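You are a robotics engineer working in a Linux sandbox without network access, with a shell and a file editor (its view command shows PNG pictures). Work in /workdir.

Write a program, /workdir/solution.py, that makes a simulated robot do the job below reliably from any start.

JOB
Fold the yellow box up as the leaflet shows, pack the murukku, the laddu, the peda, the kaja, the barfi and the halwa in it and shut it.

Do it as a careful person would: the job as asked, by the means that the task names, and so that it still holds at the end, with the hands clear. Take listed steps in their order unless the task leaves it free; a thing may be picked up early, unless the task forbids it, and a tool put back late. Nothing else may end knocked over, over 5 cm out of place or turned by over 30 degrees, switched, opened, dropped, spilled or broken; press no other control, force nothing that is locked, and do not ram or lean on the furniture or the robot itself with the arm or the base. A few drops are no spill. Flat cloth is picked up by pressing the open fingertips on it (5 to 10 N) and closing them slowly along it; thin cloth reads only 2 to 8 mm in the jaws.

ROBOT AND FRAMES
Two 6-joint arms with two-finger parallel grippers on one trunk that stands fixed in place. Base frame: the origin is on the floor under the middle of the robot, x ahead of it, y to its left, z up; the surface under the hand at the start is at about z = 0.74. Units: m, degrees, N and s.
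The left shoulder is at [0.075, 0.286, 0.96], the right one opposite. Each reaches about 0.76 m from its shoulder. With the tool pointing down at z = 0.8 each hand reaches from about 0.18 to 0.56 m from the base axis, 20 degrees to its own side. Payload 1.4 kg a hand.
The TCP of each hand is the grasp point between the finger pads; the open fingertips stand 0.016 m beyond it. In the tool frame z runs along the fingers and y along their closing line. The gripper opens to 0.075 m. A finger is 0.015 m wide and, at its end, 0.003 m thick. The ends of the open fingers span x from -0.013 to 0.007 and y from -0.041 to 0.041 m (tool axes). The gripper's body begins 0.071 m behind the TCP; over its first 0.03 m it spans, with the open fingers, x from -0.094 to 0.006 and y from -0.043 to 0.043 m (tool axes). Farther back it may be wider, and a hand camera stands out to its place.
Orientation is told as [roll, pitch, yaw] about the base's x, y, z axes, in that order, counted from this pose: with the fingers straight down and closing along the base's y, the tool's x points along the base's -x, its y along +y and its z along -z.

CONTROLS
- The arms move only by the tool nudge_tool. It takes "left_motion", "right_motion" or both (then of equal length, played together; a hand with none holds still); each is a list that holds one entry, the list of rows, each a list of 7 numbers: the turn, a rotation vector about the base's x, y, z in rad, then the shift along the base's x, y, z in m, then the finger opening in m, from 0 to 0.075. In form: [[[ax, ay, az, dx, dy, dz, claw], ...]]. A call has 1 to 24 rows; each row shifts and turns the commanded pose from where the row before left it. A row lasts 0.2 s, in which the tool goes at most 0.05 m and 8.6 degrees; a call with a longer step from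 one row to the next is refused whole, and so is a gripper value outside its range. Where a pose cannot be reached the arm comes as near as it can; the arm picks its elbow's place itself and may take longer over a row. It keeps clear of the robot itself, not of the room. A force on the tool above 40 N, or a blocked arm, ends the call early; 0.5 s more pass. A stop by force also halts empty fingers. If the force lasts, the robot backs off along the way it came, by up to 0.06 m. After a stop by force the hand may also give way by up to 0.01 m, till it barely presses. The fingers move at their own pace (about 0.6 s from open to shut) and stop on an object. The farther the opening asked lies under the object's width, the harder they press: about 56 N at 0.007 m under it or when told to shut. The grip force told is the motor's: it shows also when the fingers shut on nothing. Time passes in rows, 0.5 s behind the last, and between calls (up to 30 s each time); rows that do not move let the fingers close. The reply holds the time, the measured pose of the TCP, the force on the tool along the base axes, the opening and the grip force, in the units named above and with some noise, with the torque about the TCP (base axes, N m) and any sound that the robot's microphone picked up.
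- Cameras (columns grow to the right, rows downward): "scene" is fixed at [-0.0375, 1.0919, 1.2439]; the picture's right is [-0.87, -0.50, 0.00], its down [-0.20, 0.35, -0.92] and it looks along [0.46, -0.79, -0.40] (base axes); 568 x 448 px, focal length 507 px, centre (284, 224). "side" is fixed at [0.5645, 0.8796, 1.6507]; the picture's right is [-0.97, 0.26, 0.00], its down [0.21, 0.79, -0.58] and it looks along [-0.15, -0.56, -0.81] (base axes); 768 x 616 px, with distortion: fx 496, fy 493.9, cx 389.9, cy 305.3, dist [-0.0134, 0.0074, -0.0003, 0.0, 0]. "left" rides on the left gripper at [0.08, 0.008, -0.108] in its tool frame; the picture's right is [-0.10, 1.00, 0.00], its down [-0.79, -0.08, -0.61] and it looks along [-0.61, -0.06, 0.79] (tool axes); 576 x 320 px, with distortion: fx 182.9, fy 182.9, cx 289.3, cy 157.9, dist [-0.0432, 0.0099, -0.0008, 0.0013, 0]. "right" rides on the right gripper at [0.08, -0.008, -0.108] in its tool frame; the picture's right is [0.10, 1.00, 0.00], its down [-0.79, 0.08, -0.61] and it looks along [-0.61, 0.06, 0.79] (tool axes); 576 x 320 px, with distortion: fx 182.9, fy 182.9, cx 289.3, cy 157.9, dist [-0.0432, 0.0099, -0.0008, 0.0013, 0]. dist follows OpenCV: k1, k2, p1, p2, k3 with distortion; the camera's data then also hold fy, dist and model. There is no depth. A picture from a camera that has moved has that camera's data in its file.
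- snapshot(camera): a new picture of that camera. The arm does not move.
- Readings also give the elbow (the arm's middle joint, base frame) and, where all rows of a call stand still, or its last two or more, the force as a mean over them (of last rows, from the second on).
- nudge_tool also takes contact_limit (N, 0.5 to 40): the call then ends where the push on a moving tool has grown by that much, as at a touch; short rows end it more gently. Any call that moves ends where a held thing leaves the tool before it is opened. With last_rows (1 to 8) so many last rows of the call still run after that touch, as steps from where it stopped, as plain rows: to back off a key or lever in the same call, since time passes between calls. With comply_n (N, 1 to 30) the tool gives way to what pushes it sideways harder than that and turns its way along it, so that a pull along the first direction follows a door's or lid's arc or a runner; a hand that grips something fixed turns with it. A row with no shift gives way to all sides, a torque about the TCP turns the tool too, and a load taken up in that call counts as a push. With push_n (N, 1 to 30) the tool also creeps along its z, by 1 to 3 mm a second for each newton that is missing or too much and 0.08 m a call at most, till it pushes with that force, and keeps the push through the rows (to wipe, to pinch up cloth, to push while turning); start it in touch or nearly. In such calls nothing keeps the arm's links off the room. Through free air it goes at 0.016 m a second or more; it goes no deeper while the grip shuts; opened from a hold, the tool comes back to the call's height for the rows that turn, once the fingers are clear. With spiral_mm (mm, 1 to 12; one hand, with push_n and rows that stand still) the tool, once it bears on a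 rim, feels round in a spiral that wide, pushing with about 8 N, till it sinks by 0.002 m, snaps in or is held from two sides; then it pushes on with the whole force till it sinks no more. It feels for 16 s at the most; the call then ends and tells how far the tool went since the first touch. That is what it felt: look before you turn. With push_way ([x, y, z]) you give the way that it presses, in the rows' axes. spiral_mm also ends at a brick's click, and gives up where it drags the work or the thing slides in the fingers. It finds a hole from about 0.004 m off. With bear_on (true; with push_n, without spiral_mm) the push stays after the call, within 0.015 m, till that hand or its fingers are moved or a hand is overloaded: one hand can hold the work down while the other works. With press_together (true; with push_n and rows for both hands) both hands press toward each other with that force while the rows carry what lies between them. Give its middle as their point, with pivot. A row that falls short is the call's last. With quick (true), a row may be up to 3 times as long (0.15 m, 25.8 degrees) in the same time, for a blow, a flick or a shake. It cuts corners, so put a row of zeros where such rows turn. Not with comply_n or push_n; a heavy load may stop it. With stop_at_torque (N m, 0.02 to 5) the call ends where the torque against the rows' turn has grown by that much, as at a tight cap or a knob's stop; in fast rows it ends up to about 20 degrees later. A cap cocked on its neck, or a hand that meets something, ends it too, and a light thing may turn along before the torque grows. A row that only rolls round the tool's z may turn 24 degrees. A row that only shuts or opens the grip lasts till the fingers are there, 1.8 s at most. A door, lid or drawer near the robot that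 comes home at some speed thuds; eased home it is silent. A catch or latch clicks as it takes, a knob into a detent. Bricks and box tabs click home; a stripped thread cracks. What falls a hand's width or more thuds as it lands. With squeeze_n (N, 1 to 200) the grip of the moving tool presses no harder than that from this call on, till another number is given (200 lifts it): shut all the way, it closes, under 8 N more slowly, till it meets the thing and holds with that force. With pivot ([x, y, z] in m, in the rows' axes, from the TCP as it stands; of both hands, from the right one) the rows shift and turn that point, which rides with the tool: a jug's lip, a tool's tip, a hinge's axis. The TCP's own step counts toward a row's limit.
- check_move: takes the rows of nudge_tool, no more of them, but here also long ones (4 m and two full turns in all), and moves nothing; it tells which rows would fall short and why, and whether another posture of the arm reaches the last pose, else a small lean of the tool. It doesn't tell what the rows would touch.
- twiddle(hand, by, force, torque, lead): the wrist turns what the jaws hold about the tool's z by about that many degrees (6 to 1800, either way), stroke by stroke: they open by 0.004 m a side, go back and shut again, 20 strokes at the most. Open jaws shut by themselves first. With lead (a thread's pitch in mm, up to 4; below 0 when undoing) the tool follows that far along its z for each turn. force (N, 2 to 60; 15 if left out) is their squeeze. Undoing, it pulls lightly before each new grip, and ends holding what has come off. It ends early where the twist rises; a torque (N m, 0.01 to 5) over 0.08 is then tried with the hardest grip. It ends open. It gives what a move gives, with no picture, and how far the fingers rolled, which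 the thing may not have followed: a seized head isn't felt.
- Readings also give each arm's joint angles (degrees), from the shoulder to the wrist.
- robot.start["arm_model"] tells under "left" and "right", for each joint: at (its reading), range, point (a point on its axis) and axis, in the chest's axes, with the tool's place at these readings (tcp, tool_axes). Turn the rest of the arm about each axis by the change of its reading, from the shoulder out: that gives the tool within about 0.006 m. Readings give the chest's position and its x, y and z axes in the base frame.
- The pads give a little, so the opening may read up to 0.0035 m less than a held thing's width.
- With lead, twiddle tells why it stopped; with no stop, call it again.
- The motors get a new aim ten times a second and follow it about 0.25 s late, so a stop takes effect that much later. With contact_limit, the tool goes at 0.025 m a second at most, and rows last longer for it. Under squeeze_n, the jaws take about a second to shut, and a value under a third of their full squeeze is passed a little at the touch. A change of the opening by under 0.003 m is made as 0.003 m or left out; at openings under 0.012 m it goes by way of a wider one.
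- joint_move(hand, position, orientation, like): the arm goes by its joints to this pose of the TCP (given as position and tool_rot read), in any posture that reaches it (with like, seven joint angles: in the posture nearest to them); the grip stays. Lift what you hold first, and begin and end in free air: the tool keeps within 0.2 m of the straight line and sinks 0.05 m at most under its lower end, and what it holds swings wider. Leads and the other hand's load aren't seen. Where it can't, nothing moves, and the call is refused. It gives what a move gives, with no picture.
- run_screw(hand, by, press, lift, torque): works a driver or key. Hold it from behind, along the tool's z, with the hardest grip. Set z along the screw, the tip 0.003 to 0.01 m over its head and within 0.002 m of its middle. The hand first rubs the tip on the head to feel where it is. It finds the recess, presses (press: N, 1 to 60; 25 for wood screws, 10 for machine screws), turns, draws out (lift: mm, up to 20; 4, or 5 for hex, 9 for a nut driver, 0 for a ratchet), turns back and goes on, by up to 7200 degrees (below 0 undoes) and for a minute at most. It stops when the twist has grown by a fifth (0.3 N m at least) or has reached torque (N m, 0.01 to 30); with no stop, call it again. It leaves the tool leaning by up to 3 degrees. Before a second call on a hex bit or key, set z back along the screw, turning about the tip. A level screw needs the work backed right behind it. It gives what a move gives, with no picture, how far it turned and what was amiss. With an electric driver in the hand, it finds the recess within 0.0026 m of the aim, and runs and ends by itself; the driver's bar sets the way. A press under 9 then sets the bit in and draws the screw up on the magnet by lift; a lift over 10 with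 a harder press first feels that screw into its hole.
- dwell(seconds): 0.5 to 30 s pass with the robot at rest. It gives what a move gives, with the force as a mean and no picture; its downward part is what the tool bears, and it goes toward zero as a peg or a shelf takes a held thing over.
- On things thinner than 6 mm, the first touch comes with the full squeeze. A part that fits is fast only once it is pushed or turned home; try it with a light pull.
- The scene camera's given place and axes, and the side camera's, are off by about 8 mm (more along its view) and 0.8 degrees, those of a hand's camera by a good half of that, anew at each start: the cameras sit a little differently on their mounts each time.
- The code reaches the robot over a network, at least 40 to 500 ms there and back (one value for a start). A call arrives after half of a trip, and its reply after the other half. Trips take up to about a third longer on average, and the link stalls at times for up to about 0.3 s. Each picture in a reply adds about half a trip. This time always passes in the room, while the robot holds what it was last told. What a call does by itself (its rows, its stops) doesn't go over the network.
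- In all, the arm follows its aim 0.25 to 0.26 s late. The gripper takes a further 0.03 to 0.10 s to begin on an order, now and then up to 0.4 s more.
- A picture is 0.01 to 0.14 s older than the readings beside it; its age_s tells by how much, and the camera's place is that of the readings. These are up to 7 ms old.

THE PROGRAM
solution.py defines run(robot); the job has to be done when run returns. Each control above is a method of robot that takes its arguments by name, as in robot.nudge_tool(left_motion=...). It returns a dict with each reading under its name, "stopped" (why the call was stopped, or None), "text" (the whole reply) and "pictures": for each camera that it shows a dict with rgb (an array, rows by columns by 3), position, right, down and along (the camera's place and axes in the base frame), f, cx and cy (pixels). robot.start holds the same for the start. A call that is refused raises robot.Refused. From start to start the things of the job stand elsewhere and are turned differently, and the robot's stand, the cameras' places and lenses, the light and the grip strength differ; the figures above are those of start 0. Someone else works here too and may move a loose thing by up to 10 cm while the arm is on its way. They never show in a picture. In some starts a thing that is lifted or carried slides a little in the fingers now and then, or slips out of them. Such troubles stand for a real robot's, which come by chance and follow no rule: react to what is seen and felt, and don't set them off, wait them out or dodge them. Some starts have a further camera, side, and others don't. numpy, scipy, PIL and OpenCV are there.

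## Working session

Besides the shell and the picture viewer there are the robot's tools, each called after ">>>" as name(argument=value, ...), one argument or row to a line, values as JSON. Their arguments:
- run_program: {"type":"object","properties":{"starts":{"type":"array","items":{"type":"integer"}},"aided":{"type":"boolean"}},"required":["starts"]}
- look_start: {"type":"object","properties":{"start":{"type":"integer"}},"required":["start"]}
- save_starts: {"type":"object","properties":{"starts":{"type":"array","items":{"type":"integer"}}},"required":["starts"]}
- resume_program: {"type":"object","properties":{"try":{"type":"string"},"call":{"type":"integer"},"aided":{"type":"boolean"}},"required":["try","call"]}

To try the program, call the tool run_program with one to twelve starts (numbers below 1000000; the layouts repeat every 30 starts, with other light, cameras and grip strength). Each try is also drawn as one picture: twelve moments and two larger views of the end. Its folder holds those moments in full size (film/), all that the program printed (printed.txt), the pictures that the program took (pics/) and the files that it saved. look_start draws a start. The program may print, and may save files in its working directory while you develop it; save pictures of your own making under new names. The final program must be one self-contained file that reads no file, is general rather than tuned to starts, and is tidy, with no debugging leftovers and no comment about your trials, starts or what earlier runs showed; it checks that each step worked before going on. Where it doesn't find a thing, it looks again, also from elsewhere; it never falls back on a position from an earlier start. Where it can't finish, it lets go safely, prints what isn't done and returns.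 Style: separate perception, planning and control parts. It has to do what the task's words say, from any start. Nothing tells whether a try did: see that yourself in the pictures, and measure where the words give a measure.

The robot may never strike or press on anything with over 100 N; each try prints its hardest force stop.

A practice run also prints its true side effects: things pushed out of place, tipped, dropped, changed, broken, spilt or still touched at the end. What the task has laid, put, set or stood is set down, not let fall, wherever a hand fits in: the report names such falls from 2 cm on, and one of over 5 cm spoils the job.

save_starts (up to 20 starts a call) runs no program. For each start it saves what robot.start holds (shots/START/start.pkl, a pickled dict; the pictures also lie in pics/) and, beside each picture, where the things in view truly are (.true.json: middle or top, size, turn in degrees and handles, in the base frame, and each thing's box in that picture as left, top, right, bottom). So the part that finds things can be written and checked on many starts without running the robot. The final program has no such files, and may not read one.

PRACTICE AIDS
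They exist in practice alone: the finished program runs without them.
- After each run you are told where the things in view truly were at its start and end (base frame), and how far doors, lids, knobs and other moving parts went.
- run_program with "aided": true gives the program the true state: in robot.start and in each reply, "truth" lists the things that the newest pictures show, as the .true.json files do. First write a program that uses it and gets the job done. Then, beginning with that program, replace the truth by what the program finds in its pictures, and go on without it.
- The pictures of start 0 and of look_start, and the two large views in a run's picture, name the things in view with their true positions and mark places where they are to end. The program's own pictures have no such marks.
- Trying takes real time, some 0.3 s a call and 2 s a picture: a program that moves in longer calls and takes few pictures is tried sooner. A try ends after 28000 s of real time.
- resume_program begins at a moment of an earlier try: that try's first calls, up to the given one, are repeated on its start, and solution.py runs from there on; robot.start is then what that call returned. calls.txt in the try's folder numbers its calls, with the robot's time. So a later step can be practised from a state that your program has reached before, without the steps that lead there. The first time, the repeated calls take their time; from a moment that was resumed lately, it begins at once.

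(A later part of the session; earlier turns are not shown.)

```bash
cd /workdir; cat src/c_steps.py
```

```text
# A push on a flap: the poses, the way of the push, the force that goes with it besides, and the openings.
Stroke = collections.namedtuple("Stroke", "poses ways forces grips")

FRONT = ("front wall", "wall top", "inner wall")
HOLD, PIN = 15.0, 18.0      # N with which one hand holds the floor down, and against a hard push
SIDE_KEYS = [0, 0, 0, 0, 14, 35, 60, 90, 115, 140]      # the angles of a side at which the hands' room is checked
# Keys of the front wall's way up and over the ears; see front_stroke.
ROLL = [(85, 8, 7, 1, 1, 0, 0), (90, 14, 13, 1, 1.5, 0, 0), (90, 50, 13, 1, 2, 0, 0.04), (88, 78, 13, 0.5, 0, 2, 0.06),
        (88, 90, 30, 0.5, 0, 2, 0.048), (89, 90, 57, 0, 0, 2, 0.033)]
BITE = np.r_[0.064, 0.064, 0.026, np.zeros(7), 0.026, 0.026]                # the openings along the path of a bite
# The tuck flap's way in: the angles of lid and flap, mm from the flap's hinge, the share of the lean, N ahead and N down.
TUCK = np.array([(48, 49, 25, 1.0, 0.0, 0.0), (58, 54, 25, 1.0, 0.0, 0.0), (67, 64, 25, 1.0, 0.0, 1.0), (68, 90, 25, 1.0, 2.5, 1.0),
                 (69, 116, 25, 1.0, 4.5, 1.0), (73, 116, 25, 1.0, 4.0, 4.0), (77, 112, 23, 0.95, 3.0, 5.0),
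                 (81, 104, 12, 0.35, 1.5, 5.5), (87, 45, 2, 0.0, 0.0, 6.0), (90, 0, 5, -0.1, 0.0, 7.0)])
SLOTS = np.array([(u, v) for u in (-0.028, 0.042) for v in (-0.054, 0.0, 0.054)])   # places for sweets in the box


def sprung(angle):
    """The angle to which a hinge springs back from a fold."""
    return 0.6 * (angle - 12.0)


def rocking(box, name, along):
    """Shut fingers that stand on the table lift a flat side's edge with one corner and turn the other one, below it, to it."""
    side = side_of(name)
    axes = box.pose @ leaning(np.array([0.0, 17.0, 17.0]), -side * np.array([1.0, 1.0, 4.0]), -side * np.array([8.0, 8.0, -6.0]))
    return placed(axes, apply(box.frame(name, 0.0), [0.0555, -side * along, -CARD / 2]) + bulge(axes, -Z) * Z)


def side_stroke(box, name, axes, first, last):
    """Shut fingers press against a side's free edge and take it from one angle to another."""
    angles = np.arange(first, last + 0.5)
    flap, depth = box.frame(name, angles), np.interp(first, (4, 17, 45, 60), (0.003, 0.015, 0.015, 0.009))
    points = (apply(flap, [0.0515, 0.0, -CARD / 2]) + (inverse(box.pose) @ axes)[..., 0, 3:] * box.pose[:3, 0]
              - depth * np.where(angles[:, None] < 90, Z, flap[:, :3, 0]))
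    inward = np.interp(angles, (10, 25, 50, 80, 100), (13.0, 10.5, 4.0, 2.0, 0.5))
    ways = flap[:, :3, 2] * np.minimum(1.0, (angles - first) / (12 + 0.6 * first))[:, None]
    poses = placed(axes, points + 0.004 * box.frame(name, 0.0)[:3, 0] + bulge(axes, -Z) * Z)
    return Stroke(poses, ways, -inward[:, None] * flap[:, :3, 0], 0.0 * angles)


def ear_angles(box, name, last):
    return np.r_[np.arange(box.angles[name] - 16.0, last - 2.0, 4.0), last]


def ear_stroke(box, name, axes, angles):
    """Shut fingers sweep an ear round, low down at first."""
    flap = box.frame(name, angles)
    ways, heights = flap[:, :3, 2], np.interp(angles, (5, 100), (0.009, 0.026)) * np.sign(flap[0, 2, 1])
    points = (flap @ shift(np.interp(angles, (40, 90), (0.053, 0.044)), heights, -CARD / 2))[:, :3, 3]
    poses = placed(axes, points - np.maximum(bulge(axes, ways), bulge(axes, ways, 0.022)) * ways * [1, 1, 0])
    return Stroke(poses, ways, 0.0 * ways, 0.0 * angles)


def jam_risk(box, name, poses, angles):
    """An ear jams if the fingers bear on its top edge early on, which tips the side in, or close to its hinge."""
    heights = (poses[..., 2, 3] - TABLE_Z - 0.052) / poses[..., 2, 2]
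    corners = apply(inverse(box.frame(name, angles)) @ poses, finger_corners(heights))
    lead, angles = bearing(corners[..., 0], corners[..., 2] + CARD / 2), angles[:, None]
    risks = np.clip(0.5 + lead / 8.0, 0.0, 1.0) * np.maximum(3.4 - norm(corners[..., ::2]) / 0.01, 0.0) * np.interp(angles, (100, 140), (1.0, 0.2))
    return (risks + 3.0 * (lead > -1.0) * (np.abs(angles - 20.0) < 20.0)).max((-2, -1))


def front_stroke(box, axes, keys, depth):
    """The far finger takes the inner wall's free edge along.

    Each key holds the angles of the front wall, the wall top and the inner wall, the force along the card,
    the shares of the push that go across the card and straight down, and the opening.
    """
    totals = np.array(keys)[:, :3].sum(1)
    angles = np.arange(totals[0], totals[-1] + 0.5)
    *folds, inward, normal, down, grips = (np.interp(angles, totals, column) for column in zip(*keys))
    flap = box.folded(dict(zip(FRONT, folds))).frame("inner wall")
    across = (inverse(box.pose) @ axes)[..., 1, 3:]
    points = (apply(flap, [0.05, 0.0, -CARD / 2]) + 0.003 * (np.abs(across) > 0.036) * flap[:, :3, 0] + across * box.pose[:3, 1]
              - depth * np.where(angles[:, None] < 90, Z, flap[:, :3, 0])
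              - (grips / 2 + np.interp(angles, (170, 190), (0.004, 0.0)))[:, None] * box.pose[:3, 0])
    return Stroke(placed(axes, points + bulge(axes, -Z) * Z), normal[:, None] * flap[:, :3, 2] - down[:, None] * Z,
                  -inward[:, None] * flap[:, :3, 0], grips)


def front_keys(box):
    """The keys of the front wall's whole way from where it stands."""
    wall, top, inner = (box.angles[name] for name in FRONT)
    flat = wall + top + inner < 60.0
    keys = [(wall, top, inner, 7 * flat, 0, 0, 0), (wall + 20, top + 7, inner + 7, 4 * flat, 1, 0, 0)]
    return keys + [key for key in ROLL if sum(key[:3]) > sum(keys[1][:3]) + 5.0 and key[1] > min(top, 80.0)]


def lid_course(box, totals):
    """How the back wall and the lid share these angles when they are first lifted."""
    lid = np.interp(totals, (30.0, 101.0, 140.0), (7.0, 10.0, 49.0))
    return box.folded({"back wall": totals - lid, "lid": lid})


def lid_stroke(box, axes, side, totals):
    """Shut fingers that reach under a wing take the lid through these angles."""
    lid = lid_course(box, totals).frame("lid")
    poses = placed(axes, apply(lid, [0.085, 0.135 * side, -0.008]) + 0.033 * axes[..., :3, 2])
    return Stroke(poses, lid[:, :3, 2], np.zeros((len(totals), 3)), 0.0 * totals)


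def bites(box, name, spots, slants, last):
    """Paths on which wide jaws take a flap of the lid askew, shut on it, twist it and let it go, and their costs."""
    first, rest = box.angles[name], sprung(last)
    paths, costs, pinches = [], [], pinch_poses([(0.016, t) for t in spots], 180.0 + slants)
    pinches = pinches[pinches[:, 0, 0] + pinches[:, 0, 2] < -0.1]     # the fingers' slanted edges stay off the lid
    ends, askew = np.r_[1.0, np.zeros(10), 1.0], np.r_[np.ones(3), np.zeros(9)]
    for skew in np.unique(np.maximum(np.array([25.0, 35.0, 45.0, 55.0]) - first, 0.0)):
        angles = np.r_[[first + skew] * 3, np.linspace(first + skew, last, 5), (last + rest) / 2, [rest] * 3]
        depth = 0.043 * (np.cos(np.radians(skew)) - 1.0)
        aside = (0.043 * np.sin(np.radians(skew)) + (0.016 + depth) * np.tan(np.radians(skew))) / 2
        paths.append(box.frame(name, angles) @ shift(depth * askew + 0.032 * ends, 0.0, -aside * askew) @ pinches[:, None] @ shift(z=-0.018 * ends))
        costs.append((skew / 70.0) ** 2 + 0.5 * (1.0 + pinches[:, 0, 2]))
    return np.concatenate(paths), np.concatenate(costs)


def wing_stroke(box, side, first, last):
    """Shut fingers press a wing in and go down with the lid, their lean changing from the first to the last.

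    Gives the stroke and the box as it goes.
    """
    wing, inward = ("left" if side > 0 else "right") + " wing", -side * box.pose[:3, 1]
    totals = np.linspace(box.angles["back wall"] + box.angles["lid"], 160.0, 16)[[0, 0, 0, *range(16)]]
    shares = [(totals[0], box.angles["lid"])] + [key for key in ((95.0, 33.0), (131.0, 41.0), (181.0, 90.0)) if key[0] > totals[0] + 10.0]
    lid = np.interp(totals, *zip(*shares))
    course = box.folded({"back wall": totals - lid, "lid": lid, "left wing": 100.0, "right wing": 100.0})
    drive = (-np.outer(np.interp(totals, (57.0, 95.0, 131.0), (0.0, 1.2, 1.4)), Z)
             - np.outer(np.interp(totals, (57.0, 85.0, 131.0), (0.0, 0.35, 0.1)), box.pose[:3, 0]))
    share = np.r_[0.0, 0.0, 0.5, np.ones(16)]
    axes = box.pose @ leaning(first + (last - first) * np.interp(totals, (57.0, 130.0), (0.0, 1.0)),
                              -side * np.interp(totals, (50.0, 85.0, 130.0), (8.0, 17.0, 22.0)))
    flap = course.frame(wing, box.angles[wing] * (1.0 - share) + 100.0 * share)
    points = (apply(flap, [0.043, -side * 0.105, -CARD / 2]) - np.r_[0.022, [0.004] * 18][:, None] * inward
              - 0.019 * np.where(share[:, None] > 0.0, flap[:, :3, 0], course.frame("lid")[:, :3, 2]))
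    return Stroke(placed(axes, points), share[:, None] * inward, drive, 0.0 * share), course


def tuck_stroke(box, ahead, left, yaw, across):
    """The near finger pushes the tuck flap in; then the hand turns upright, so that the far one pushes the lid down."""
    lid, tuck, reach, lean, push, press = TUCK.T
    flap = box.folded({"back wall": 90.0, "lid": lid, "tuck flap": tuck}).frame("tuck flap")
    axes = box.pose @ leaning(ahead * lean, left, yaw)
    points = (flap @ shift(reach / 1000, across, -CARD / 2))[..., :3, 3] - 0.018 * np.sign(yaw)[..., None] * axes[..., :3, 1]
    return Stroke(placed(axes, points), None, np.outer(push, box.pose[:3, 0]) - np.outer(press, Z), np.full(len(lid), 0.036))


def sweet_blocks(sweets, without=()):
    return [Block(pose, np.multiply(SWEETS[name], [-0.45, -0.45, 0.0]), np.multiply(SWEETS[name], [0.45, 0.45, 1.0]))
            for name, pose in sweets.items() if name not in without]


def free_spots(packed):
    """The places in the box that the packed sweets leave free, moved aside where one of them lies in the way."""
    taken = np.reshape([pose[:2, 3] for pose in packed.values()], (-1, 2))
    spots = np.delete(SLOTS, linear_sum_assignment(cdist(taken, SLOTS))[1], 0)
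    for _ in range(30):
        apart = spots[:, None] - np.r_[spots, taken]
        spots = spots + 0.4 * (unit(apart) * np.maximum(0.052 - norm(apart), 0.0)[..., None]).sum(1)
        spots = np.clip(spots, (-0.04, -0.06), (0.046, 0.06))
    return np.c_[spots, np.full(len(spots), CARD)]


def transfers(hand, name, pose, spots, blocks):
    """Options to take a sweet to one of the spots, with the number of the spot for each."""
    length, width, height = SWEETS[name]
    radial, *onward = (bearing(*(point[:2] - hand.arm.points[0, :2])) for point in [pose[:3, 3], *spots])
    own = bearing(*pose[:2, 0])
    heading, ahead, left = grid(radial + np.arange(-60, 61, 20) if name in ROUND else own + np.arange(0, 360, 90),
                                (0, 12, 22, 30, 37, 44, 51), (-30, -20, -10, 0, 10, 20, 30))
    axes = turn(Z, heading) @ leaning(ahead, left)
    depths = np.minimum((height / 2 - 0.003 - bulge(axes, -Z) - (width / 2 + 0.004) * np.abs(axes[:, 2, 1:2])) / -axes[:, 2, 2:3], 0.01)
    grasps = placed(axes, apply(pose, [0.0, 0.0, height / 2]) + depths * axes[:, :3, 2])
    costs = ahead / 150 + np.abs(left) / 15 + 1.5 * (name == "kaja") * (np.abs(wrap(heading - own, 180.0)) > 45.0)
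    takes = Options(hand, shift(z=np.array([0.08, 0.03, 0.0])) @ grasps[:, None], costs, blocks, min(length + 0.026, WIDE), keep=24)
    take, spot, spin = (column.astype(int) for column in grid(range(24), range(len(spots)), range(-60, 61, 20)))
    take, spot, spin = (column[take < len(takes.scores)] for column in (take, spot, spin))
    moves = shift(*spots[spot].T) @ turn(Z, np.array(onward)[spot] - radial + spin) @ shift(*-pose[:3, 3])
    puts = Options(hand, moves[:, None] @ takes.paths[take], np.abs(spin) / 400 - takes.scores[take], blocks, length + 0.01, keep=len(take))
    puts.paths = np.concatenate([takes.paths[take[puts.numbers]], puts.paths], 1)
    return puts, spot[puts.numbers]


def correction(name, planned, found):
    """The small move from a sweet's planned pose to where a close look has found it."""
    if found is not None:
        spin = 0.0 if name in ROUND else wrap(turn_between(planned, found[1])[2], 90.0 if name == "barfi" else 180.0)
        if norm((found[1] - planned)[:3, 3]) < 0.012 and abs(spin) < 25.0:
            return placed(turn(Z, spin / 2) @ planned, found[1][:3, 3]) @ inverse(planned)
    raise Failure(f"the {name} is not where it was")


def first_plan(poses, planning):
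    """The first of these poses of the box for which a plan is found, and that plan."""
    for pose in poses:
        with contextlib.suppress(Failure):
            return pose, planning(pose)
    raise Failure("the hands have no room, wherever the box lies")


class Planner:
    """Chooses the hands and their paths for each step. A plan holds the working hand first, then the helping one."""

    def __init__(self, hands):
        self.hands = hands
        self.pairs = [hands, hands[::-1]]
        self.fixed, self.tray, self.tray_edge = [], [], None

    def furnish(self, tray=None, leaflet=None):
        """Take note of where the tray and the leaflet are."""
        if tray is not None:
            self.tray = [Block(tray, TRAY * [-0.51, -0.51, 0.0], TRAY * [0.51, 0.51, 1.0]), Block(tray, [-0.115, -0.07, 0.0], [0.115, 0.075, 0.04])]
            self.tray_edge = apply(tray, TRAY * [[-0.5, 0.5, 0.0], [0.5, 0.5, 0.0]])[:, 1].max()
        if leaflet is not None:
            self.fixed = [Block(np.eye(4), [leaflet[0] - 0.01, leaflet[1] - 0.005, 0.7], [1.0, 1.2, 1.02])]

    def blocks(self, box=None, without=()):
        return self.fixed + self.tray + (panel_blocks(box, without) if box else [])

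    def places(self, box, x, reluctance):
        """Poses for the box about this far ahead and just clear of the tray, best first. Its own pose is among them."""
        def gaps(poses):
            shape = Box(poses, box.angles if box.angles["left side"] > 60.0 else {})
            balls = np.pad(shape.edges(slice(None, None, 3))[0], ((0, 0), (0, 0), (0, 1)))
            beside = np.where(balls[..., 2] < TABLE_Z + 0.045, balls[..., 1] - self.tray_edge, 1.0)
            return np.min([beside] + [block.gaps(balls) for block in self.fixed], (0, 2))

        ys, rated = np.arange(0.0, 0.4, 0.004), []
        for ahead, yaw in itertools.product((0.0, -0.015, 0.015, -0.03, 0.03), (0.0, -10.0, 10.0)):
            poses = shift(x + ahead, ys, TABLE_Z) @ turn(Z, yaw)
            rated += list(poses[gaps(poses) > 0.026][:13:6])
        rated += [box.pose] * bool(gaps(box.pose[None])[0] > 0.0)
        return sorted(rated, key=lambda pose: abs(pose[0, 3] - x) / 0.015 + abs(pose[1, 3]) / 0.03 + abs(bearing(*pose[:2, 0])) / 7.0
                      - reluctance * (pose is box.pose) + 4.0 * self.hands[0].variety * DICE.random())[:24]

    def views(self, box, targets, wish):
        """Poses from which the cameras see their targets. The wish gives the left hand's lean, yaw and distance."""
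        ahead, left, yaw, distance = grid(*(value + step * np.arange(-2, 3) for value, step in zip(wish, (10, 10, 20))),
                                          wish[3] * np.array([1.0, 1.2, 1.4]))
        costs = ((ahead - wish[0]) ** 2 + (left - wish[1]) ** 2 + (yaw - wish[2]) ** 2 / 4) / 600 + 2.0 * distance / wish[3]
        options = []
        for hand, target in zip(self.hands, targets):
            sight = hand.arm.eye[:3, 3] + np.outer(distance, unit([-0.36, 0.0, 1.0]))
            poses = shift(*target) @ leaning(ahead, hand.side * left, hand.side * yaw) @ shift(*-sight.T)
            options.append(Options(hand, np.stack([poses, shift(z=-0.03) @ poses], 1), costs, self.blocks(box)))
        return {hand: path[0] for hand, path in best_pair([options, options[::-1]], "look").items()}

    def slide(self, box, target):
        """Both hands stand on the flat card and slide it."""
        options = []
        for hand in self.hands:
            spots = [(u, 0.05) for u in (-0.06, -0.02, 0.02, 0.06)]
            if box.angles[hand.name + " side"] < 3.0:
                spots = [(-0.12, 0.075), (-0.04, 0.12), (0.02, 0.12)]
            poses, costs = press_poses(box.pose, np.array(spots) * [1, hand.side])
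            costs += 3.0 * np.abs(apply(inverse(box.pose), poses[:, :3, 3])[:, 0] - 0.02)
            free = Options(hand, poses[:, None], costs, self.blocks(box), keep=500)
            paths = np.concatenate([free.paths, target @ inverse(box.pose) @ free.paths], 1)
            options.append(Options(hand, paths, 1.0 - free.scores, self.blocks()))
        return best_pair([options, options[::-1]], "slide the box")

    def carry(self, box, target):
        """Both hands come in from the sides, take the box between them and go out again at the target."""
        options, move = [], target @ inverse(box.pose)
        ahead, left, yaw = grid((0, 12, 24, 34, 42), (8, 16, 24), (-60, -30, 0, 30, 60))
        for hand in self.hands:
            inward = -hand.side * box.pose[:3, 1]
            axes = box.pose @ leaning(ahead, -hand.side * left, yaw)
            touch = placed(axes, apply(box.pose, [0.0, hand.side * 0.098, 0.036]) - bulge(axes, inward) * inward)
            aside = shift(*(-0.022 * inward)) @ touch
            options.append(Options(hand, np.stack([aside, touch, move @ touch, move @ aside], 1), 1.0 + axes[:, 2, 2], self.blocks()))
        return best_pair([options], "move the box")

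    def with_hold(self, box, stroke, costs, force, touched, spots, swept=()):
        """Options for one hand to make one of the stroke's paths and for the other to hold the floor down on one of the spots."""
        holds, awkward = press_poses(box.pose, spots)
        return [(Options(worker, stroke.poses, costs, self.blocks(box, touched), stroke.grips, force),
                 Options(helper, holds[:, None], awkward, [*self.blocks(box), *swept], force=-HOLD * Z)) for worker, helper in self.pairs]

    def raise_side(self, box, name):
        side, ahead, choices = side_of(name), np.arange(0.0, 31.0, 5.0), []
        for along in (-0.015, -0.05):
            stroke = side_stroke(box, name, (box.pose @ shift(along) @ leaning(ahead, -2.0 * side))[:, None], 0.0, 140.0)
            stroke = Stroke(stroke.poses[:, SIDE_KEYS], *(part[SIDE_KEYS] for part in stroke[1:]))
            stroke.poses[:, 1:4] = rocking(box, name, along)
            stroke.poses[:, 0] = shift(*(0.007 * side * box.pose[:3, 1])) @ stroke.poses[:, 1]
            spots = [(along + offset, -side * 0.025) for offset in (-0.025, 0.0, 0.025)]
            choices += self.with_hold(box, stroke, ahead / 60, 6.0 * stroke.ways + stroke.forces, (name,), spots)
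        return best_pair(choices, "raise the " + name)

    def fold_ear(self, box, name, last):
        """The fingers lean outward and turn along with the ear by some share of its angle."""
        side, angles = side_of(name), ear_angles(box, name, last)
        ahead, left, yaw, share = (column[:, None] for column in grid((0, 12, 24, 34), range(6, 31, 6), range(-150, 151, 25), (0.0, 0.3, 0.6)))
        axes = box.pose @ leaning(ahead, -side * left, yaw - share * box.frame(name)[2, 1] * np.clip(angles - 60.0, -60.0, 60.0))
        stroke = ear_stroke(box, name, axes, angles)
        costs = 3.0 * (1.0 + axes[:, 0, 2, 2]) + jam_risk(box, name, stroke.poses, angles)
        spots = [(u, -side * v) for u in (-0.06, -0.02, 0.02, 0.06) for v in (0.02, 0.05)]
        return best_pair(self.with_hold(box, stroke, costs, 2.0 * stroke.ways, (name, Box.PARENT[name]), spots), "fold the " + name)

    def tip_over(self, box):
        """One hand takes the box by a front ear and tips it over the front wall's hinge."""
        hinge, options = box.frame("front wall", 0.0), []
        moves = hinge @ turn(Y, np.linspace(0.0, 50.0, 11)) @ inverse(hinge)
        pinches = np.concatenate([box.frame(hand.name + " front ear") @ pinch_poses(
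            [(r, -hand.side * 0.017) for r in (0.03, 0.044)], hand.side * 90 + np.arange(-45, 46, 15)) for hand in self.hands])
        for hand in self.hands:
            free = Options(hand, pinches[:, None] @ shift(z=np.array([0.0, -0.06])), np.zeros(len(pinches)), self.blocks(box), 0.034)
            costs = 0.5 * (3.0 + free.paths[:, 0, 2, 2]) - free.scores
            options.append(Options(hand, moves @ free.paths[:, :1], costs, self.blocks(), force=-6.0 * Z))
        return best_one(options, "tip the box")

    def roll_front(self, box):
        left, yaw, across = grid((-8, -4, 0, 4, 8), (-90, 90), (-0.054, -0.024, 0.0, 0.024, 0.054))
        axes = (box.pose @ shift(y=across) @ leaning(2.0, left, yaw))[:, None]
        stroke = front_stroke(box, axes, [(0, 0, 0, 0, 0, 0, 0)] + ROLL, 0.0)
        stroke.poses[:, 0, :3, 3] -= 0.012 * box.pose[:3, 0]
        stroke.poses[:, 200:, 2, 3] += 0.012
        spots = [(u, v) for u in (0.005, 0.035) for v in (-0.065, -0.045, -0.025, 0.025, 0.045, 0.065)]
        swept = [panel_block(box.folded({"front wall": 90.0, "wall top": top}), "inner wall") for top in range(-15, 106, 20)]
        return best_pair(self.with_hold(box, stroke, np.abs(left) / 12 + np.abs(across), 3.5 * stroke.ways + stroke.forces,
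                                        FRONT + ("left front ear", "right front ear"), spots, swept), "roll the front wall")

    def lift_lid(self, box, target):
        """One hand draws the box to the target by its front wall and tilts it; the other reaches under a wing."""
        moved, choices = box.at(target), []
        ahead, left, yaw = grid((0, 8, 16, 24, 32), (45, 55, 65, 75), (-20, 0, 20))
        totals = np.r_[23.0, np.linspace(23.0, 130.0, 9)]
        held = lid_course(box.at(np.array([box.pose, target, tilted(target, 17.0)])), np.array([7.0, 130.0, 7.0]))
        pinches = box.frame("front wall", 90.0) @ shift(z=0.0034) @ pinch_poses(
            [(0.027, t) for t in np.linspace(-0.072, 0.072, 9)], 180.0 + np.arange(-50, 51, 10))
        for worker, helper in self.pairs:
            axes = target @ leaning(0.0, -worker.side * left) @ turn(-Y, ahead) @ turn(Z, yaw)
            stroke = lid_stroke(moved, axes[:, None], worker.side, totals)
            stroke.poses[:, 0] = stroke.poses[:, 0] @ shift(z=-0.06)
            blocks = self.blocks(lid_course(moved, np.maximum(totals, 31.0)), (worker.name + " wing", "lid"))
            choices.append((Options(worker, stroke.poses, (ahead + 75 - left) / 70, blocks, 0.0, 2.0 * stroke.ways),
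                            Options(helper, held.pose @ inverse(box.pose) @ pinches[:, None], 0.5 * (1.0 + pinches[:, 2, 2]),
                                    self.blocks(held, FRONT + ("left front ear", "right front ear")), 0.04)))
        return best_pair(choices, "lift the lid")

    def crease_wings(self, box):
        """Both wings are bitten at once, so that neither hand turns the box."""
        options = []
        for hand in self.hands:
            name = hand.name + " wing"
            paths, costs = bites(box, name, -hand.side * np.array([0.08, 0.1, 0.12]), -hand.side * np.arange(-40, 51, 10), 108.0)
            options.append(Options(hand, paths, costs, self.blocks(box, (name, "lid")), BITE))
        return best_pair([options], "crease the wings")

    def crease_tuck(self, box):
        """One hand bites the tuck flap while the other holds the front wall."""
        paths, costs = bites(box, "tuck flap", (-0.04, 0.0, 0.04), np.arange(-60, 61, 15), 122.0)
        pinches = box.frame("front wall", 90.0) @ shift(z=0.0034) @ pinch_poses(
            [(0.027, t) for t in np.linspace(-0.072, 0.072, 9)], 180.0 + np.arange(-50, 51, 10))
        return best_pair([(Options(worker, paths, costs, self.blocks(box, ("tuck flap", "lid")), BITE),
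                           Options(helper, pinches[:, None] @ shift(z=np.array([-0.05, 0.0])), 0.5 * (1.0 + pinches[:, 2, 2]),
                                   self.blocks(box, FRONT + ("left front ear", "right front ear")), 0.04))
                          for worker, helper in self.pairs], "crease the tuck flap")

    def pack(self, box, loose, packed):
        """Share the free spots out among the loose sweets and give the plan for the first of them."""
        waiting, sweets = [name for name in SWEETS if name in loose], loose | {name: box.pose @ pose for name, pose in packed.items()}
        spots = apply(box.pose, free_spots(packed))
        scores, plans = np.full((len(waiting), len(spots)), -100.0), {}
        for (k, name), hand in itertools.product(enumerate(waiting), self.hands):
            options, numbers = transfers(hand, name, sweets[name], spots, self.fixed + panel_blocks(box) + sweet_blocks(sweets, waiting[:k + 1]))
            for spot, best in zip(*np.unique(numbers, return_index=True)):
                if options.scores[best] > scores[k, spot]:
                    scores[k, spot], plans[k, spot] = options.scores[best], {hand: options.paths[best]}
        spot = linear_sum_assignment(scores, maximize=True)[1][0]
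        note('pack', waiting[0], spot, scores[linear_sum_assignment(scores, maximize=True)])  # DEV
        if (0, spot) not in plans:
            raise Failure("no hand has room to pack the " + waiting[0])
        return plans[0, spot]

    def lower_lid(self, box):
        first, last = grid((12, 20, 28, 36), (4, 12, 20))
        options = []
        for hand in self.hands:
            stroke, course = wing_stroke(box, hand.side, first[:, None], last[:, None])
            blocks = self.blocks(course, (hand.name + " wing", hand.name + " side", "lid"))
            options.append(Options(hand, stroke.poses, 1.0 + stroke.poses[:, :, 2, 2].mean(1), blocks, 0.0, stroke.forces + 6.0 * stroke.ways))
        return best_pair([options], "lower the lid")

    def tuck_in(self, box):
        """One hand stands behind the box as a stop while the other tucks the flap in."""
        ahead, left, yaw, across = (column[:, None] for column in grid((25, 32), (-12, 0, 12), (-90, 90), (-0.04, 0.0, 0.04)))
        stroke = tuck_stroke(box, ahead, left, yaw, across)
        costs = (np.abs(left) / 60 + 3.0 * np.abs(across) + (32 - ahead) / 70)[:, 0]
        back = box.pose[:3, 0]
        axes = box.pose @ leaning(*grid((0, 8, 16), (-25, -12, 0, 12, 25), (-60, -30, 0, 30, 60)))
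        stops = placed(axes, apply(box.pose, [0.089, 0.0, 0.03]) + np.maximum(bulge(axes, -back), bulge(axes, -back, 0.024)) * back)
        stops = np.stack([shift(*(0.012 * back)) @ stops, stops], 1)
        return best_pair([(Options(worker, stroke.poses, costs, self.blocks(), stroke.grips, stroke.forces),
                           Options(helper, stops, 1.0 + axes[:, 2, 2], self.blocks())) for worker, helper in self.pairs], "tuck the flap in")

    def press_lid(self, box):
        """Both hands press on the shut lid's front corners, where the flap and the wings stiffen it."""
        options = []
        for hand in self.hands:
            poses, costs = press_poses(box.pose @ shift(z=0.05), [(-0.062, 0.06 * hand.side), (-0.05, 0.075 * hand.side)])
            options.append(Options(hand, poses[:, None], costs, self.blocks(), force=-7.0 * Z))
        return best_pair([options], "press the lid")
```

```bash
cd /workdir; R=066 tools/lg.sh 10 28 76 230; cat tools/lg.sh; ls runs/066_start10 runs/066_start10/film
```

```text
PLAN survey 16 0.97 [0.51, 0.45]
LOOK box 330,229,13 gauge -8.9,0.5,-0.2 tray 424,-34,6 2,1
#31 DONE find t=38 real=57 cpu=11
PLAN raise the right side r6:0.00 l32:0.91 gap 46
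PLAN slide the box l0:1.00 r2:0.96 gap 144
#37 slide l 86,131,3 e -7,0,0 F -4,0,5 r 33,-103,5 e 0,-4,0 F -4,-4,7 | 365,248,5
#38 slide l 86,131,3 e -1,1,0 F -5,-1,6 r 33,-103,5 e 3,-2,0 F -4,-5,6 | 370,252,4
#39 slide l 86,131,73 e 0,1,1 F -1,-1,0 r 33,-103,75 e 2,-1,0 F 1,1,-2
#43 LOOK 290/303 360,253,4 e -1,0,0 
PLAN raise the right side r5:0.37 l31:0.91 gap 39
#49 raise_side l -15,25,5 e 0,-1,0 F 1,11,18 r -15,-152,1 e 1,2,5 F -2,-16,-1 | rs=4
#50 raise_side r -15,-152,2 e 0,2,2 F 3,-7,1 | rs=3
#51 raise_side r -15,-152,3 e -1,2,1 F 2,-8,2
#52 raise_side r -15,-152,3 e -1,2,1 F 2,-8,0
#54 STOP 12/32 t5.0 the move was stopped: stopped in row 4 (right hand): the arm was blocked (hand on something outside); the commanded pose is now the measured one | rs=0
#54 FAIL the move was stopped: stopped in row 4 (right hand): the arm was blocked (hand on something outside); the commanded pose
#55 retreat l -15,25,5 e -1,-1,0 F 2,0,1 r -14,-148,12 e 2,2,2 F -1,-1,-0
#56 retreat l -15,52,59 e 0,-3,-3 F -1,0,-2
#57 retreat r -32,-153,69 e 6,4,3 F 3,2,-0
#63 LOOK 283/290 360,252,4 e -1,0,0 rs=-0(-0) rfe=0(+0) rbe=-1
PLAN raise the right side r5:0.36 l34:0.89 gap 46
#69 raise_side l -15,25,6 e -1,-1,-1 F 0,9,17 r -15,-152,0 e -1,3,2 F 5,-9,1
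#70 raise_side r -15,-152,2 e -2,2,2 F 4,-7,2 | 369,252,4 rs=3
#71 raise_side r -15,-152,2 e -3,2,1 F 3,-9,2 | rs=4
#72 raise_side r -15,-152,2 e -3,2,1 F 3,-8,1 | 370,252,4
#74 STOP 12/32 t5.0 the move was stopped: stopped in row 4 (right hand): the arm was blocked (hand on something outside); the commanded pose is now the measured one | 369,252,4 rs=0
#74 FAIL the move was stopped: stopped in row 4 (right hand): the arm was blocked (hand on something outside); the commanded pose
#75 retreat l -16,24,6 e -1,-1,0 F 2,1,1 r -17,-148,11 e 3,5,5 F -1,-2,0
#76 retreat l -16,52,60 e -1,-1,-4 F 0,-1,-1
#!/bin/bash
# lg.sh START [from] [to] [width] : newest log of a start without idle lines (R=049 picks a run; Q=1 drops follow steps' routine lines)
cd /workdir; d=$(ls -d runs/${R}*_start$1 | tail -1)
awk -v a=${2:-0} -v b=${3:-9999} '/^#/{n=substr($1,2)+0} n>=a&&n<=b' $d/log.txt | grep -v -E "^#[0-9]+ (bring|let_go|stand) .*\| *$|^PLAN (anchor|touch)|^#[0-9]+ glance${Q:+|^#[0-9]+ ([0-9]|slide|stand|let_go|carry|fold_ear|bring|raise_side|pick|put|bite|tip_over)}" | sed 's/ | *$//; s/-0,/0,/g' | cut -c1-${4:-150}
runs/066_start10:
calls.txt
film
film.png
glance0035.pkl
glance0047.pkl
glance0067.pkl
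glance0087.pkl
glance0107.pkl
glance0127.pkl
glance0147.pkl
glance0165.pkl
log.txt
look0043.pkl
look0063.pkl
look0083.pkl
look0103.pkl
look0123.pkl
look0143.pkl
look0162.pkl
look0181.pkl
pics
printed.txt
solution.py
state103.pkl
state123.pkl
state143.pkl
state162.pkl
state181.pkl
state31.pkl
state43.pkl
state63.pkl
state83.pkl

runs/066_start10/film:
00_0s.png
01_20s.png
02_49s.png
03_70s.png
04_89s.png
05_112s.png
06_133s.png
07_169s.png
08_199s.png
09_236s.png
10_294s.png
11_342s.png
```

View /workdir/runs/066_start10/film.png

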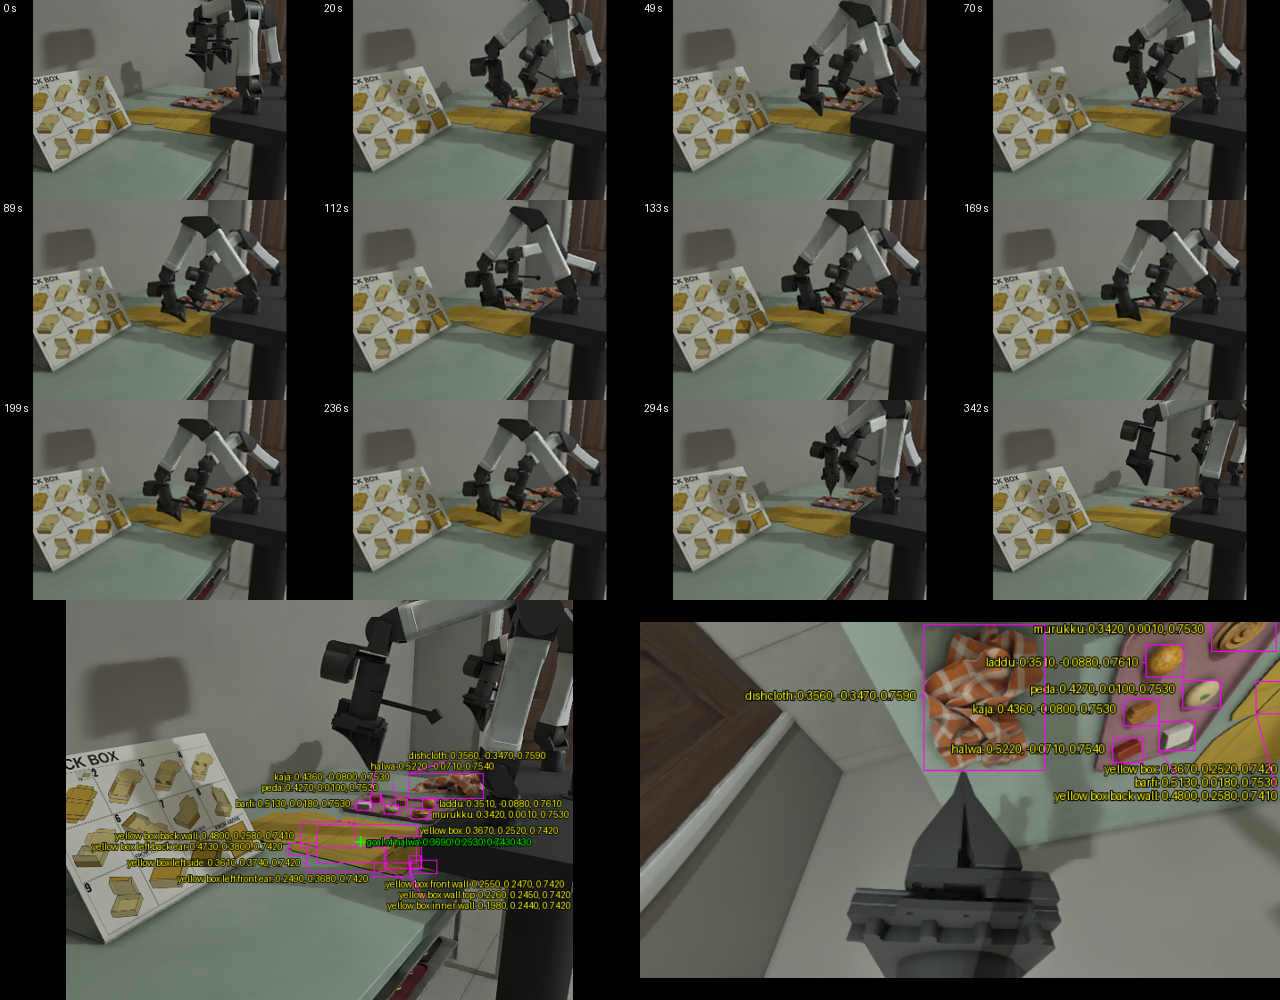

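```bash
cd /workdir; sed -n 46,58p runs/066_start10/calls.txt | cut -c1-400; cat tools/off.py; sed -n 1,400p src/a_base.py | sed -n '/^class Arm/,/^class Box/p'
```

```text
46 75.9 s snapshot
47 76.2 s snapshot
48 79.5 s nudge_tool
49 82.8 s nudge_tool
50 85.7 s nudge_tool
51 88.6 s nudge_tool
52 89.7 s nudge_tool
53 91.7 s nudge_tool
54 93.4 s dwell
55 94.7 s nudge_tool
56 96.4 s nudge_tool
57 98.1 s nudge_tool
58 99.8 s joint_move
exec(open('/workdir/tools/src.py').read()); exec(open('/workdir/dev/devtools.py').read())
os.chdir('/tmp')
class R0: start={}; Refused=Exception
def load(st): return setup(R0,st)
def views_of(raw):
    out=[]
    for p,arm,way,op,balls in raw:
        p=dict(p); p['rgb']=cv2.imdecode(p['rgb'],1); out.append(View(p,blank(Arm,arm),way,op,balls))
    return out
class Arm:
    """Kinematics of one arm. Its poses are those of the point between the fingertips, in tool axes."""

    JOINTS = [0, 1, 3, 4, 5, 6]
    NEUTRAL = np.array([0.0, 0.0, 90.0, 0.0, 90.0, 0.0])       # upper arm upright, the rest straight ahead
    SAG = np.array([0.0, 0.05, 0.0, 0.56, 0.6, 0.0])           # degrees that a link bends per N m
    PLAY = np.array([0.17, 0.07, 0.0, 0.03, 0.09, 0.07])       # degrees that a link trails its motor
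    STIFFNESS = np.array([80.0, 85.0, 85.0, 14.0, 12.0, 10.0])  # N m per rad
    WEIGHTS = np.array([0.0, 12.7, 8.8, 4.4, 3.4, 5.4])        # N
    # Errors: joint zeros (6), shift and tilt of the base (3 + 2), shift and turn of the camera (3 + 3).
    ERROR_MEAN = np.r_[np.zeros(10), -0.5, np.zeros(6)]
    ERROR_SPREAD = np.r_[0.3, 0.5, 0.5, 3.0, 0.6, 2.5, 0.010, 0.005, 0.005, 0.4, 0.4, [0.005] * 3, [0.35] * 3]
    # Drag: friction at no load (6, degrees), friction per load (6), share of the weight that no motor bears (1).
    DRAG_MEAN = np.r_[0.25, 0.5, 0.5, 0.6, 0.75, 0.8, [0.18] * 6, 0.05]
    DRAG_SPREAD = np.r_[[0.2] * 6, [0.06] * 6, 0.06]

    def __init__(self, description, chest):
        self.limits = np.array(description["range"], float)[self.JOINTS]
        self.zero = np.array(description["at"], float)[self.JOINTS]
        self.points = apply(chest, np.array(description["point"], float)[self.JOINTS])
        self.axes = unit(np.array(description["axis"], float)[self.JOINTS] @ chest[:3, :3].T)
        tool = shift(*description["tcp"])
        tool[:3, :3] = Rotation.from_matrix(np.array(description["tool_axes"], float).T).as_matrix()
        self.tool = chest @ tool @ shift(z=TIP)
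        self.tool, self.axes, self.points = self.chain(self.NEUTRAL)[:3]
        self.zero = self.NEUTRAL
        self.errors, self.drag = self.ERROR_MEAN, self.DRAG_MEAN
        self.eye = np.eye(4)                                       # the camera's pose in the tool

    def chain(self, q):
        """The tool's pose, the joints' axes and points on them, and each link's motion from neutral."""
        link, links = np.eye(4), []
        for joint, (axis, point) in enumerate(zip(self.axes, self.points)):
            motion = turn(axis, q[..., joint] - self.zero[joint])
            motion[..., :3, 3] = point - motion[..., :3, :3] @ point
            link = link @ motion
            links.append(link)
        links = np.stack(links, -3)
        axes = (links[..., :3, :3] @ self.axes[..., None])[..., 0]
        points = (links[..., :3, :3] @ self.points[..., None])[..., 0] + links[..., :3, 3]
        return link @ self.tool, axes, points, links

    def unchain(self, pose):
        """Joint angles for a pose, elbow up. Beyond the arm's reach the elbow's angle passes its limit."""
        base, shoulder, elbow, bend = self.points[:4]
        wrist = np.array([self.points[4, 0], *self.points[5, 1:]])
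        motion = pose @ inverse(self.tool)
        reach = apply(motion, wrist) - base
        swing = bearing(reach[..., 0], reach[..., 1])
        hand = turn(Z, -swing) @ motion
        pitch = bearing(hand[..., 0, 0], -hand[..., 2, 0])
        yaw = np.degrees(np.arcsin(np.clip(hand[..., 1, 0], -1.0, 1.0)))
        roll = bearing(hand[..., 1, 1], -hand[..., 1, 2])
        first, upper, fore, last = (v[0] - 1j * v[2] for v in (shoulder - base, elbow - shoulder, bend - elbow, wrist - bend))
        span = norm(reach[..., :2]) - 1j * reach[..., 2] - first - last * np.exp(1j * np.radians(pitch))
        cosine = (abs(span) ** 2 - abs(upper) ** 2 - abs(fore) ** 2) / (2 * abs(upper) * abs(fore))
        knee = np.arccos(np.clip(cosine, -1.0, 1.0)) - np.angle(fore / upper)
        lift = np.degrees(np.angle(span / (upper + fore * np.exp(1j * knee))))
        knee = np.degrees(knee)
        angles = np.stack([swing, lift, knee, wrap(pitch - lift - knee), yaw, roll], -1)
        return self.NEUTRAL + angles * np.sign(self.axes.sum(1))

    def angles(self, pose):
        """Like unchain, without what the small skews of the axes leave over."""
        q = self.unchain(pose)
        return q + wrap(q - self.unchain(self.chain(q)[0]))

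    def load(self, q):
        """The torque of the arm's own weight on each joint."""
        pose, axes, points = self.chain(q)[:3]
        centres = np.concatenate([(points[..., :3, :] + points[..., 1:4, :]) / 2, points[..., 4:, :],
                                  apply(pose, [[-0.044, 0.0, -0.101]])], -2)
        beyond = np.triu(np.ones((6, 6))) * self.WEIGHTS
        return (axes * cross(beyond @ centres - beyond.sum(1)[:, None] * points, -Z)).sum(-1)

    def torques(self, q, force):
        pose, axes, points = self.chain(q)[:3]
        return (cross(axes, pose[..., None, :3, 3] - points) * np.asarray(force)[..., None, :]).sum(-1)

    def give(self, q, force):
        """How far the command has to lie beyond q for the fingertips to push with this force."""
        torques = self.torques(q, force)
        return np.degrees(torques / self.STIFFNESS) + self.SAG * torques

    def drag_terms(self, q, way, force):
        """How far each joint trails its command, per unit of each of the figures in DRAG_MEAN."""
        load, degrees = self.load(q), np.degrees(1.0 / self.STIFFNESS)
        return np.c_[np.diag(way), np.diag(way * np.abs(load - self.torques(q, force)) * degrees), -load * degrees]

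    def mount(self, errors):
        return shift(*(self.points[0] + errors[6:9])) @ turn_by([*errors[9:11], 0.0]) @ shift(*-self.points[0])

    def pose(self, q, way=0.0, errors=None):
        """The true pose when the motors read q, having last turned that way."""
        errors = self.errors if errors is None else errors
        return self.mount(errors) @ self.chain(q + errors[:6] + self.SAG * self.load(q) - self.PLAY * way)[0]

    def camera(self, q, way=0.0, errors=None):
        """The true pose of the hand's camera."""
        errors = self.errors if errors is None else errors
        return self.pose(q, way, errors) @ placed(turn_by(errors[14:]) @ self.eye, self.eye[:3, 3] + errors[11:14])

    def solve(self, pose):
        """What the motors read when the tool truly has this pose."""
        q = self.angles(inverse(self.mount(self.errors)) @ pose) - self.errors[:6]
        return q - self.SAG * self.load(q)

    def room(self, q):
        """Degrees left to the nearest joint limit."""
        return np.minimum(q - self.limits[:, 0], self.limits[:, 1] - q).min(-1)


CARD = 0.003        # thickness of the card


def side_of(name):
    return 1 if name.startswith("left") else -1


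def mirrored(half):
    return half + [(r, -t) for r, t in half[::-1]]


def pattern():
    """The blank in mm. For each panel: its parent, its hinge's place, the way it points, and its outline.

    The box's x runs from the front wall to the lid. A panel's own x runs out from its hinge, its y along
    the hinge and its z out of its inner face.
    """
    panels = {
        "floor": (None, 0.0, 0.0, 0, mirrored([(-85.0, -95.0), (85.0, -95.0)])),
        "front wall": ("floor", -86.6, 0.0, 180, mirrored([(0.0, -96.0), (50.9, -96.0)])),
        "wall top": ("front wall", -137.5, 0.0, 180, mirrored([(0.0, -94.2), (6.8, -94.2)])),
        "inner wall": ("wall top", -144.3, 0.0, 180, mirrored(
            [(0.0, -94.2), (50.0, -91.5), (50.0, -72.0), (52.9, -71.0), (52.9, -37.0), (50.0, -36.0)])),
        "back wall": ("floor", 86.8, 0.0, 0, mirrored([(0.0, -96.0), (50.7, -96.0)])),
        "lid": ("back wall", 137.5, 0.0, 0, mirrored([(0.0, -92.2), (164.5, -92.2)])),
        "tuck flap": ("lid", 302.0, 0.0, 0, mirrored([(0.0, -87.7), (43.0, -75.7)])),
    }
    ear = [(0.0, 3.0), (60.0, 3.0), (60.0, 39.5), (40.5, 49.8), (0.0, 49.8)]
    wing = [(0.0, 7.2), (1.8, 7.2), (16.3, 14.0), (32.3, 32.5), (43.1, 55.5), (43.1, 141.5), (0.0, 158.2)]
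    for name, side in (("left", 1), ("right", -1)):
        panels[name + " side"] = ("floor", 0.0, side * 96.5, side * 90, mirrored([(0.0, -85.0), (51.5, -85.0)]))
        panels[name + " front ear"] = (name + " side", -83.0, side * 96.5, 180, [(r, -side * t) for r, t in ear])
        panels[name + " back ear"] = (name + " side", 83.0, side * 96.5, 0, [(r, side * t) for r, t in ear])
        panels[name + " wing"] = ("lid", 137.5, side * 92.2, side * 90, [(r, -side * t) for r, t in wing])
    return panels


def edge_samples(step=7.0):
    """Points along the flaps' outlines: the panel's number, the place and the way out of the panel."""
    samples = []
    for number, (*_, outline) in list(enumerate(pattern().values()))[1:]:
        outline = np.array(outline)
        for start, end in zip(outline, np.roll(outline, -1, 0)):
            out, count = unit((end - start)[::-1] * [1, -1]), int(norm(end - start) / step)
            out *= np.sign(out @ (start - outline.mean(0)))
            samples += [(number, *(start + (end - start) * (k + 0.5) / count) / 1000, *out) for k in range(count)]
    return np.array(samples)


class Box:
```

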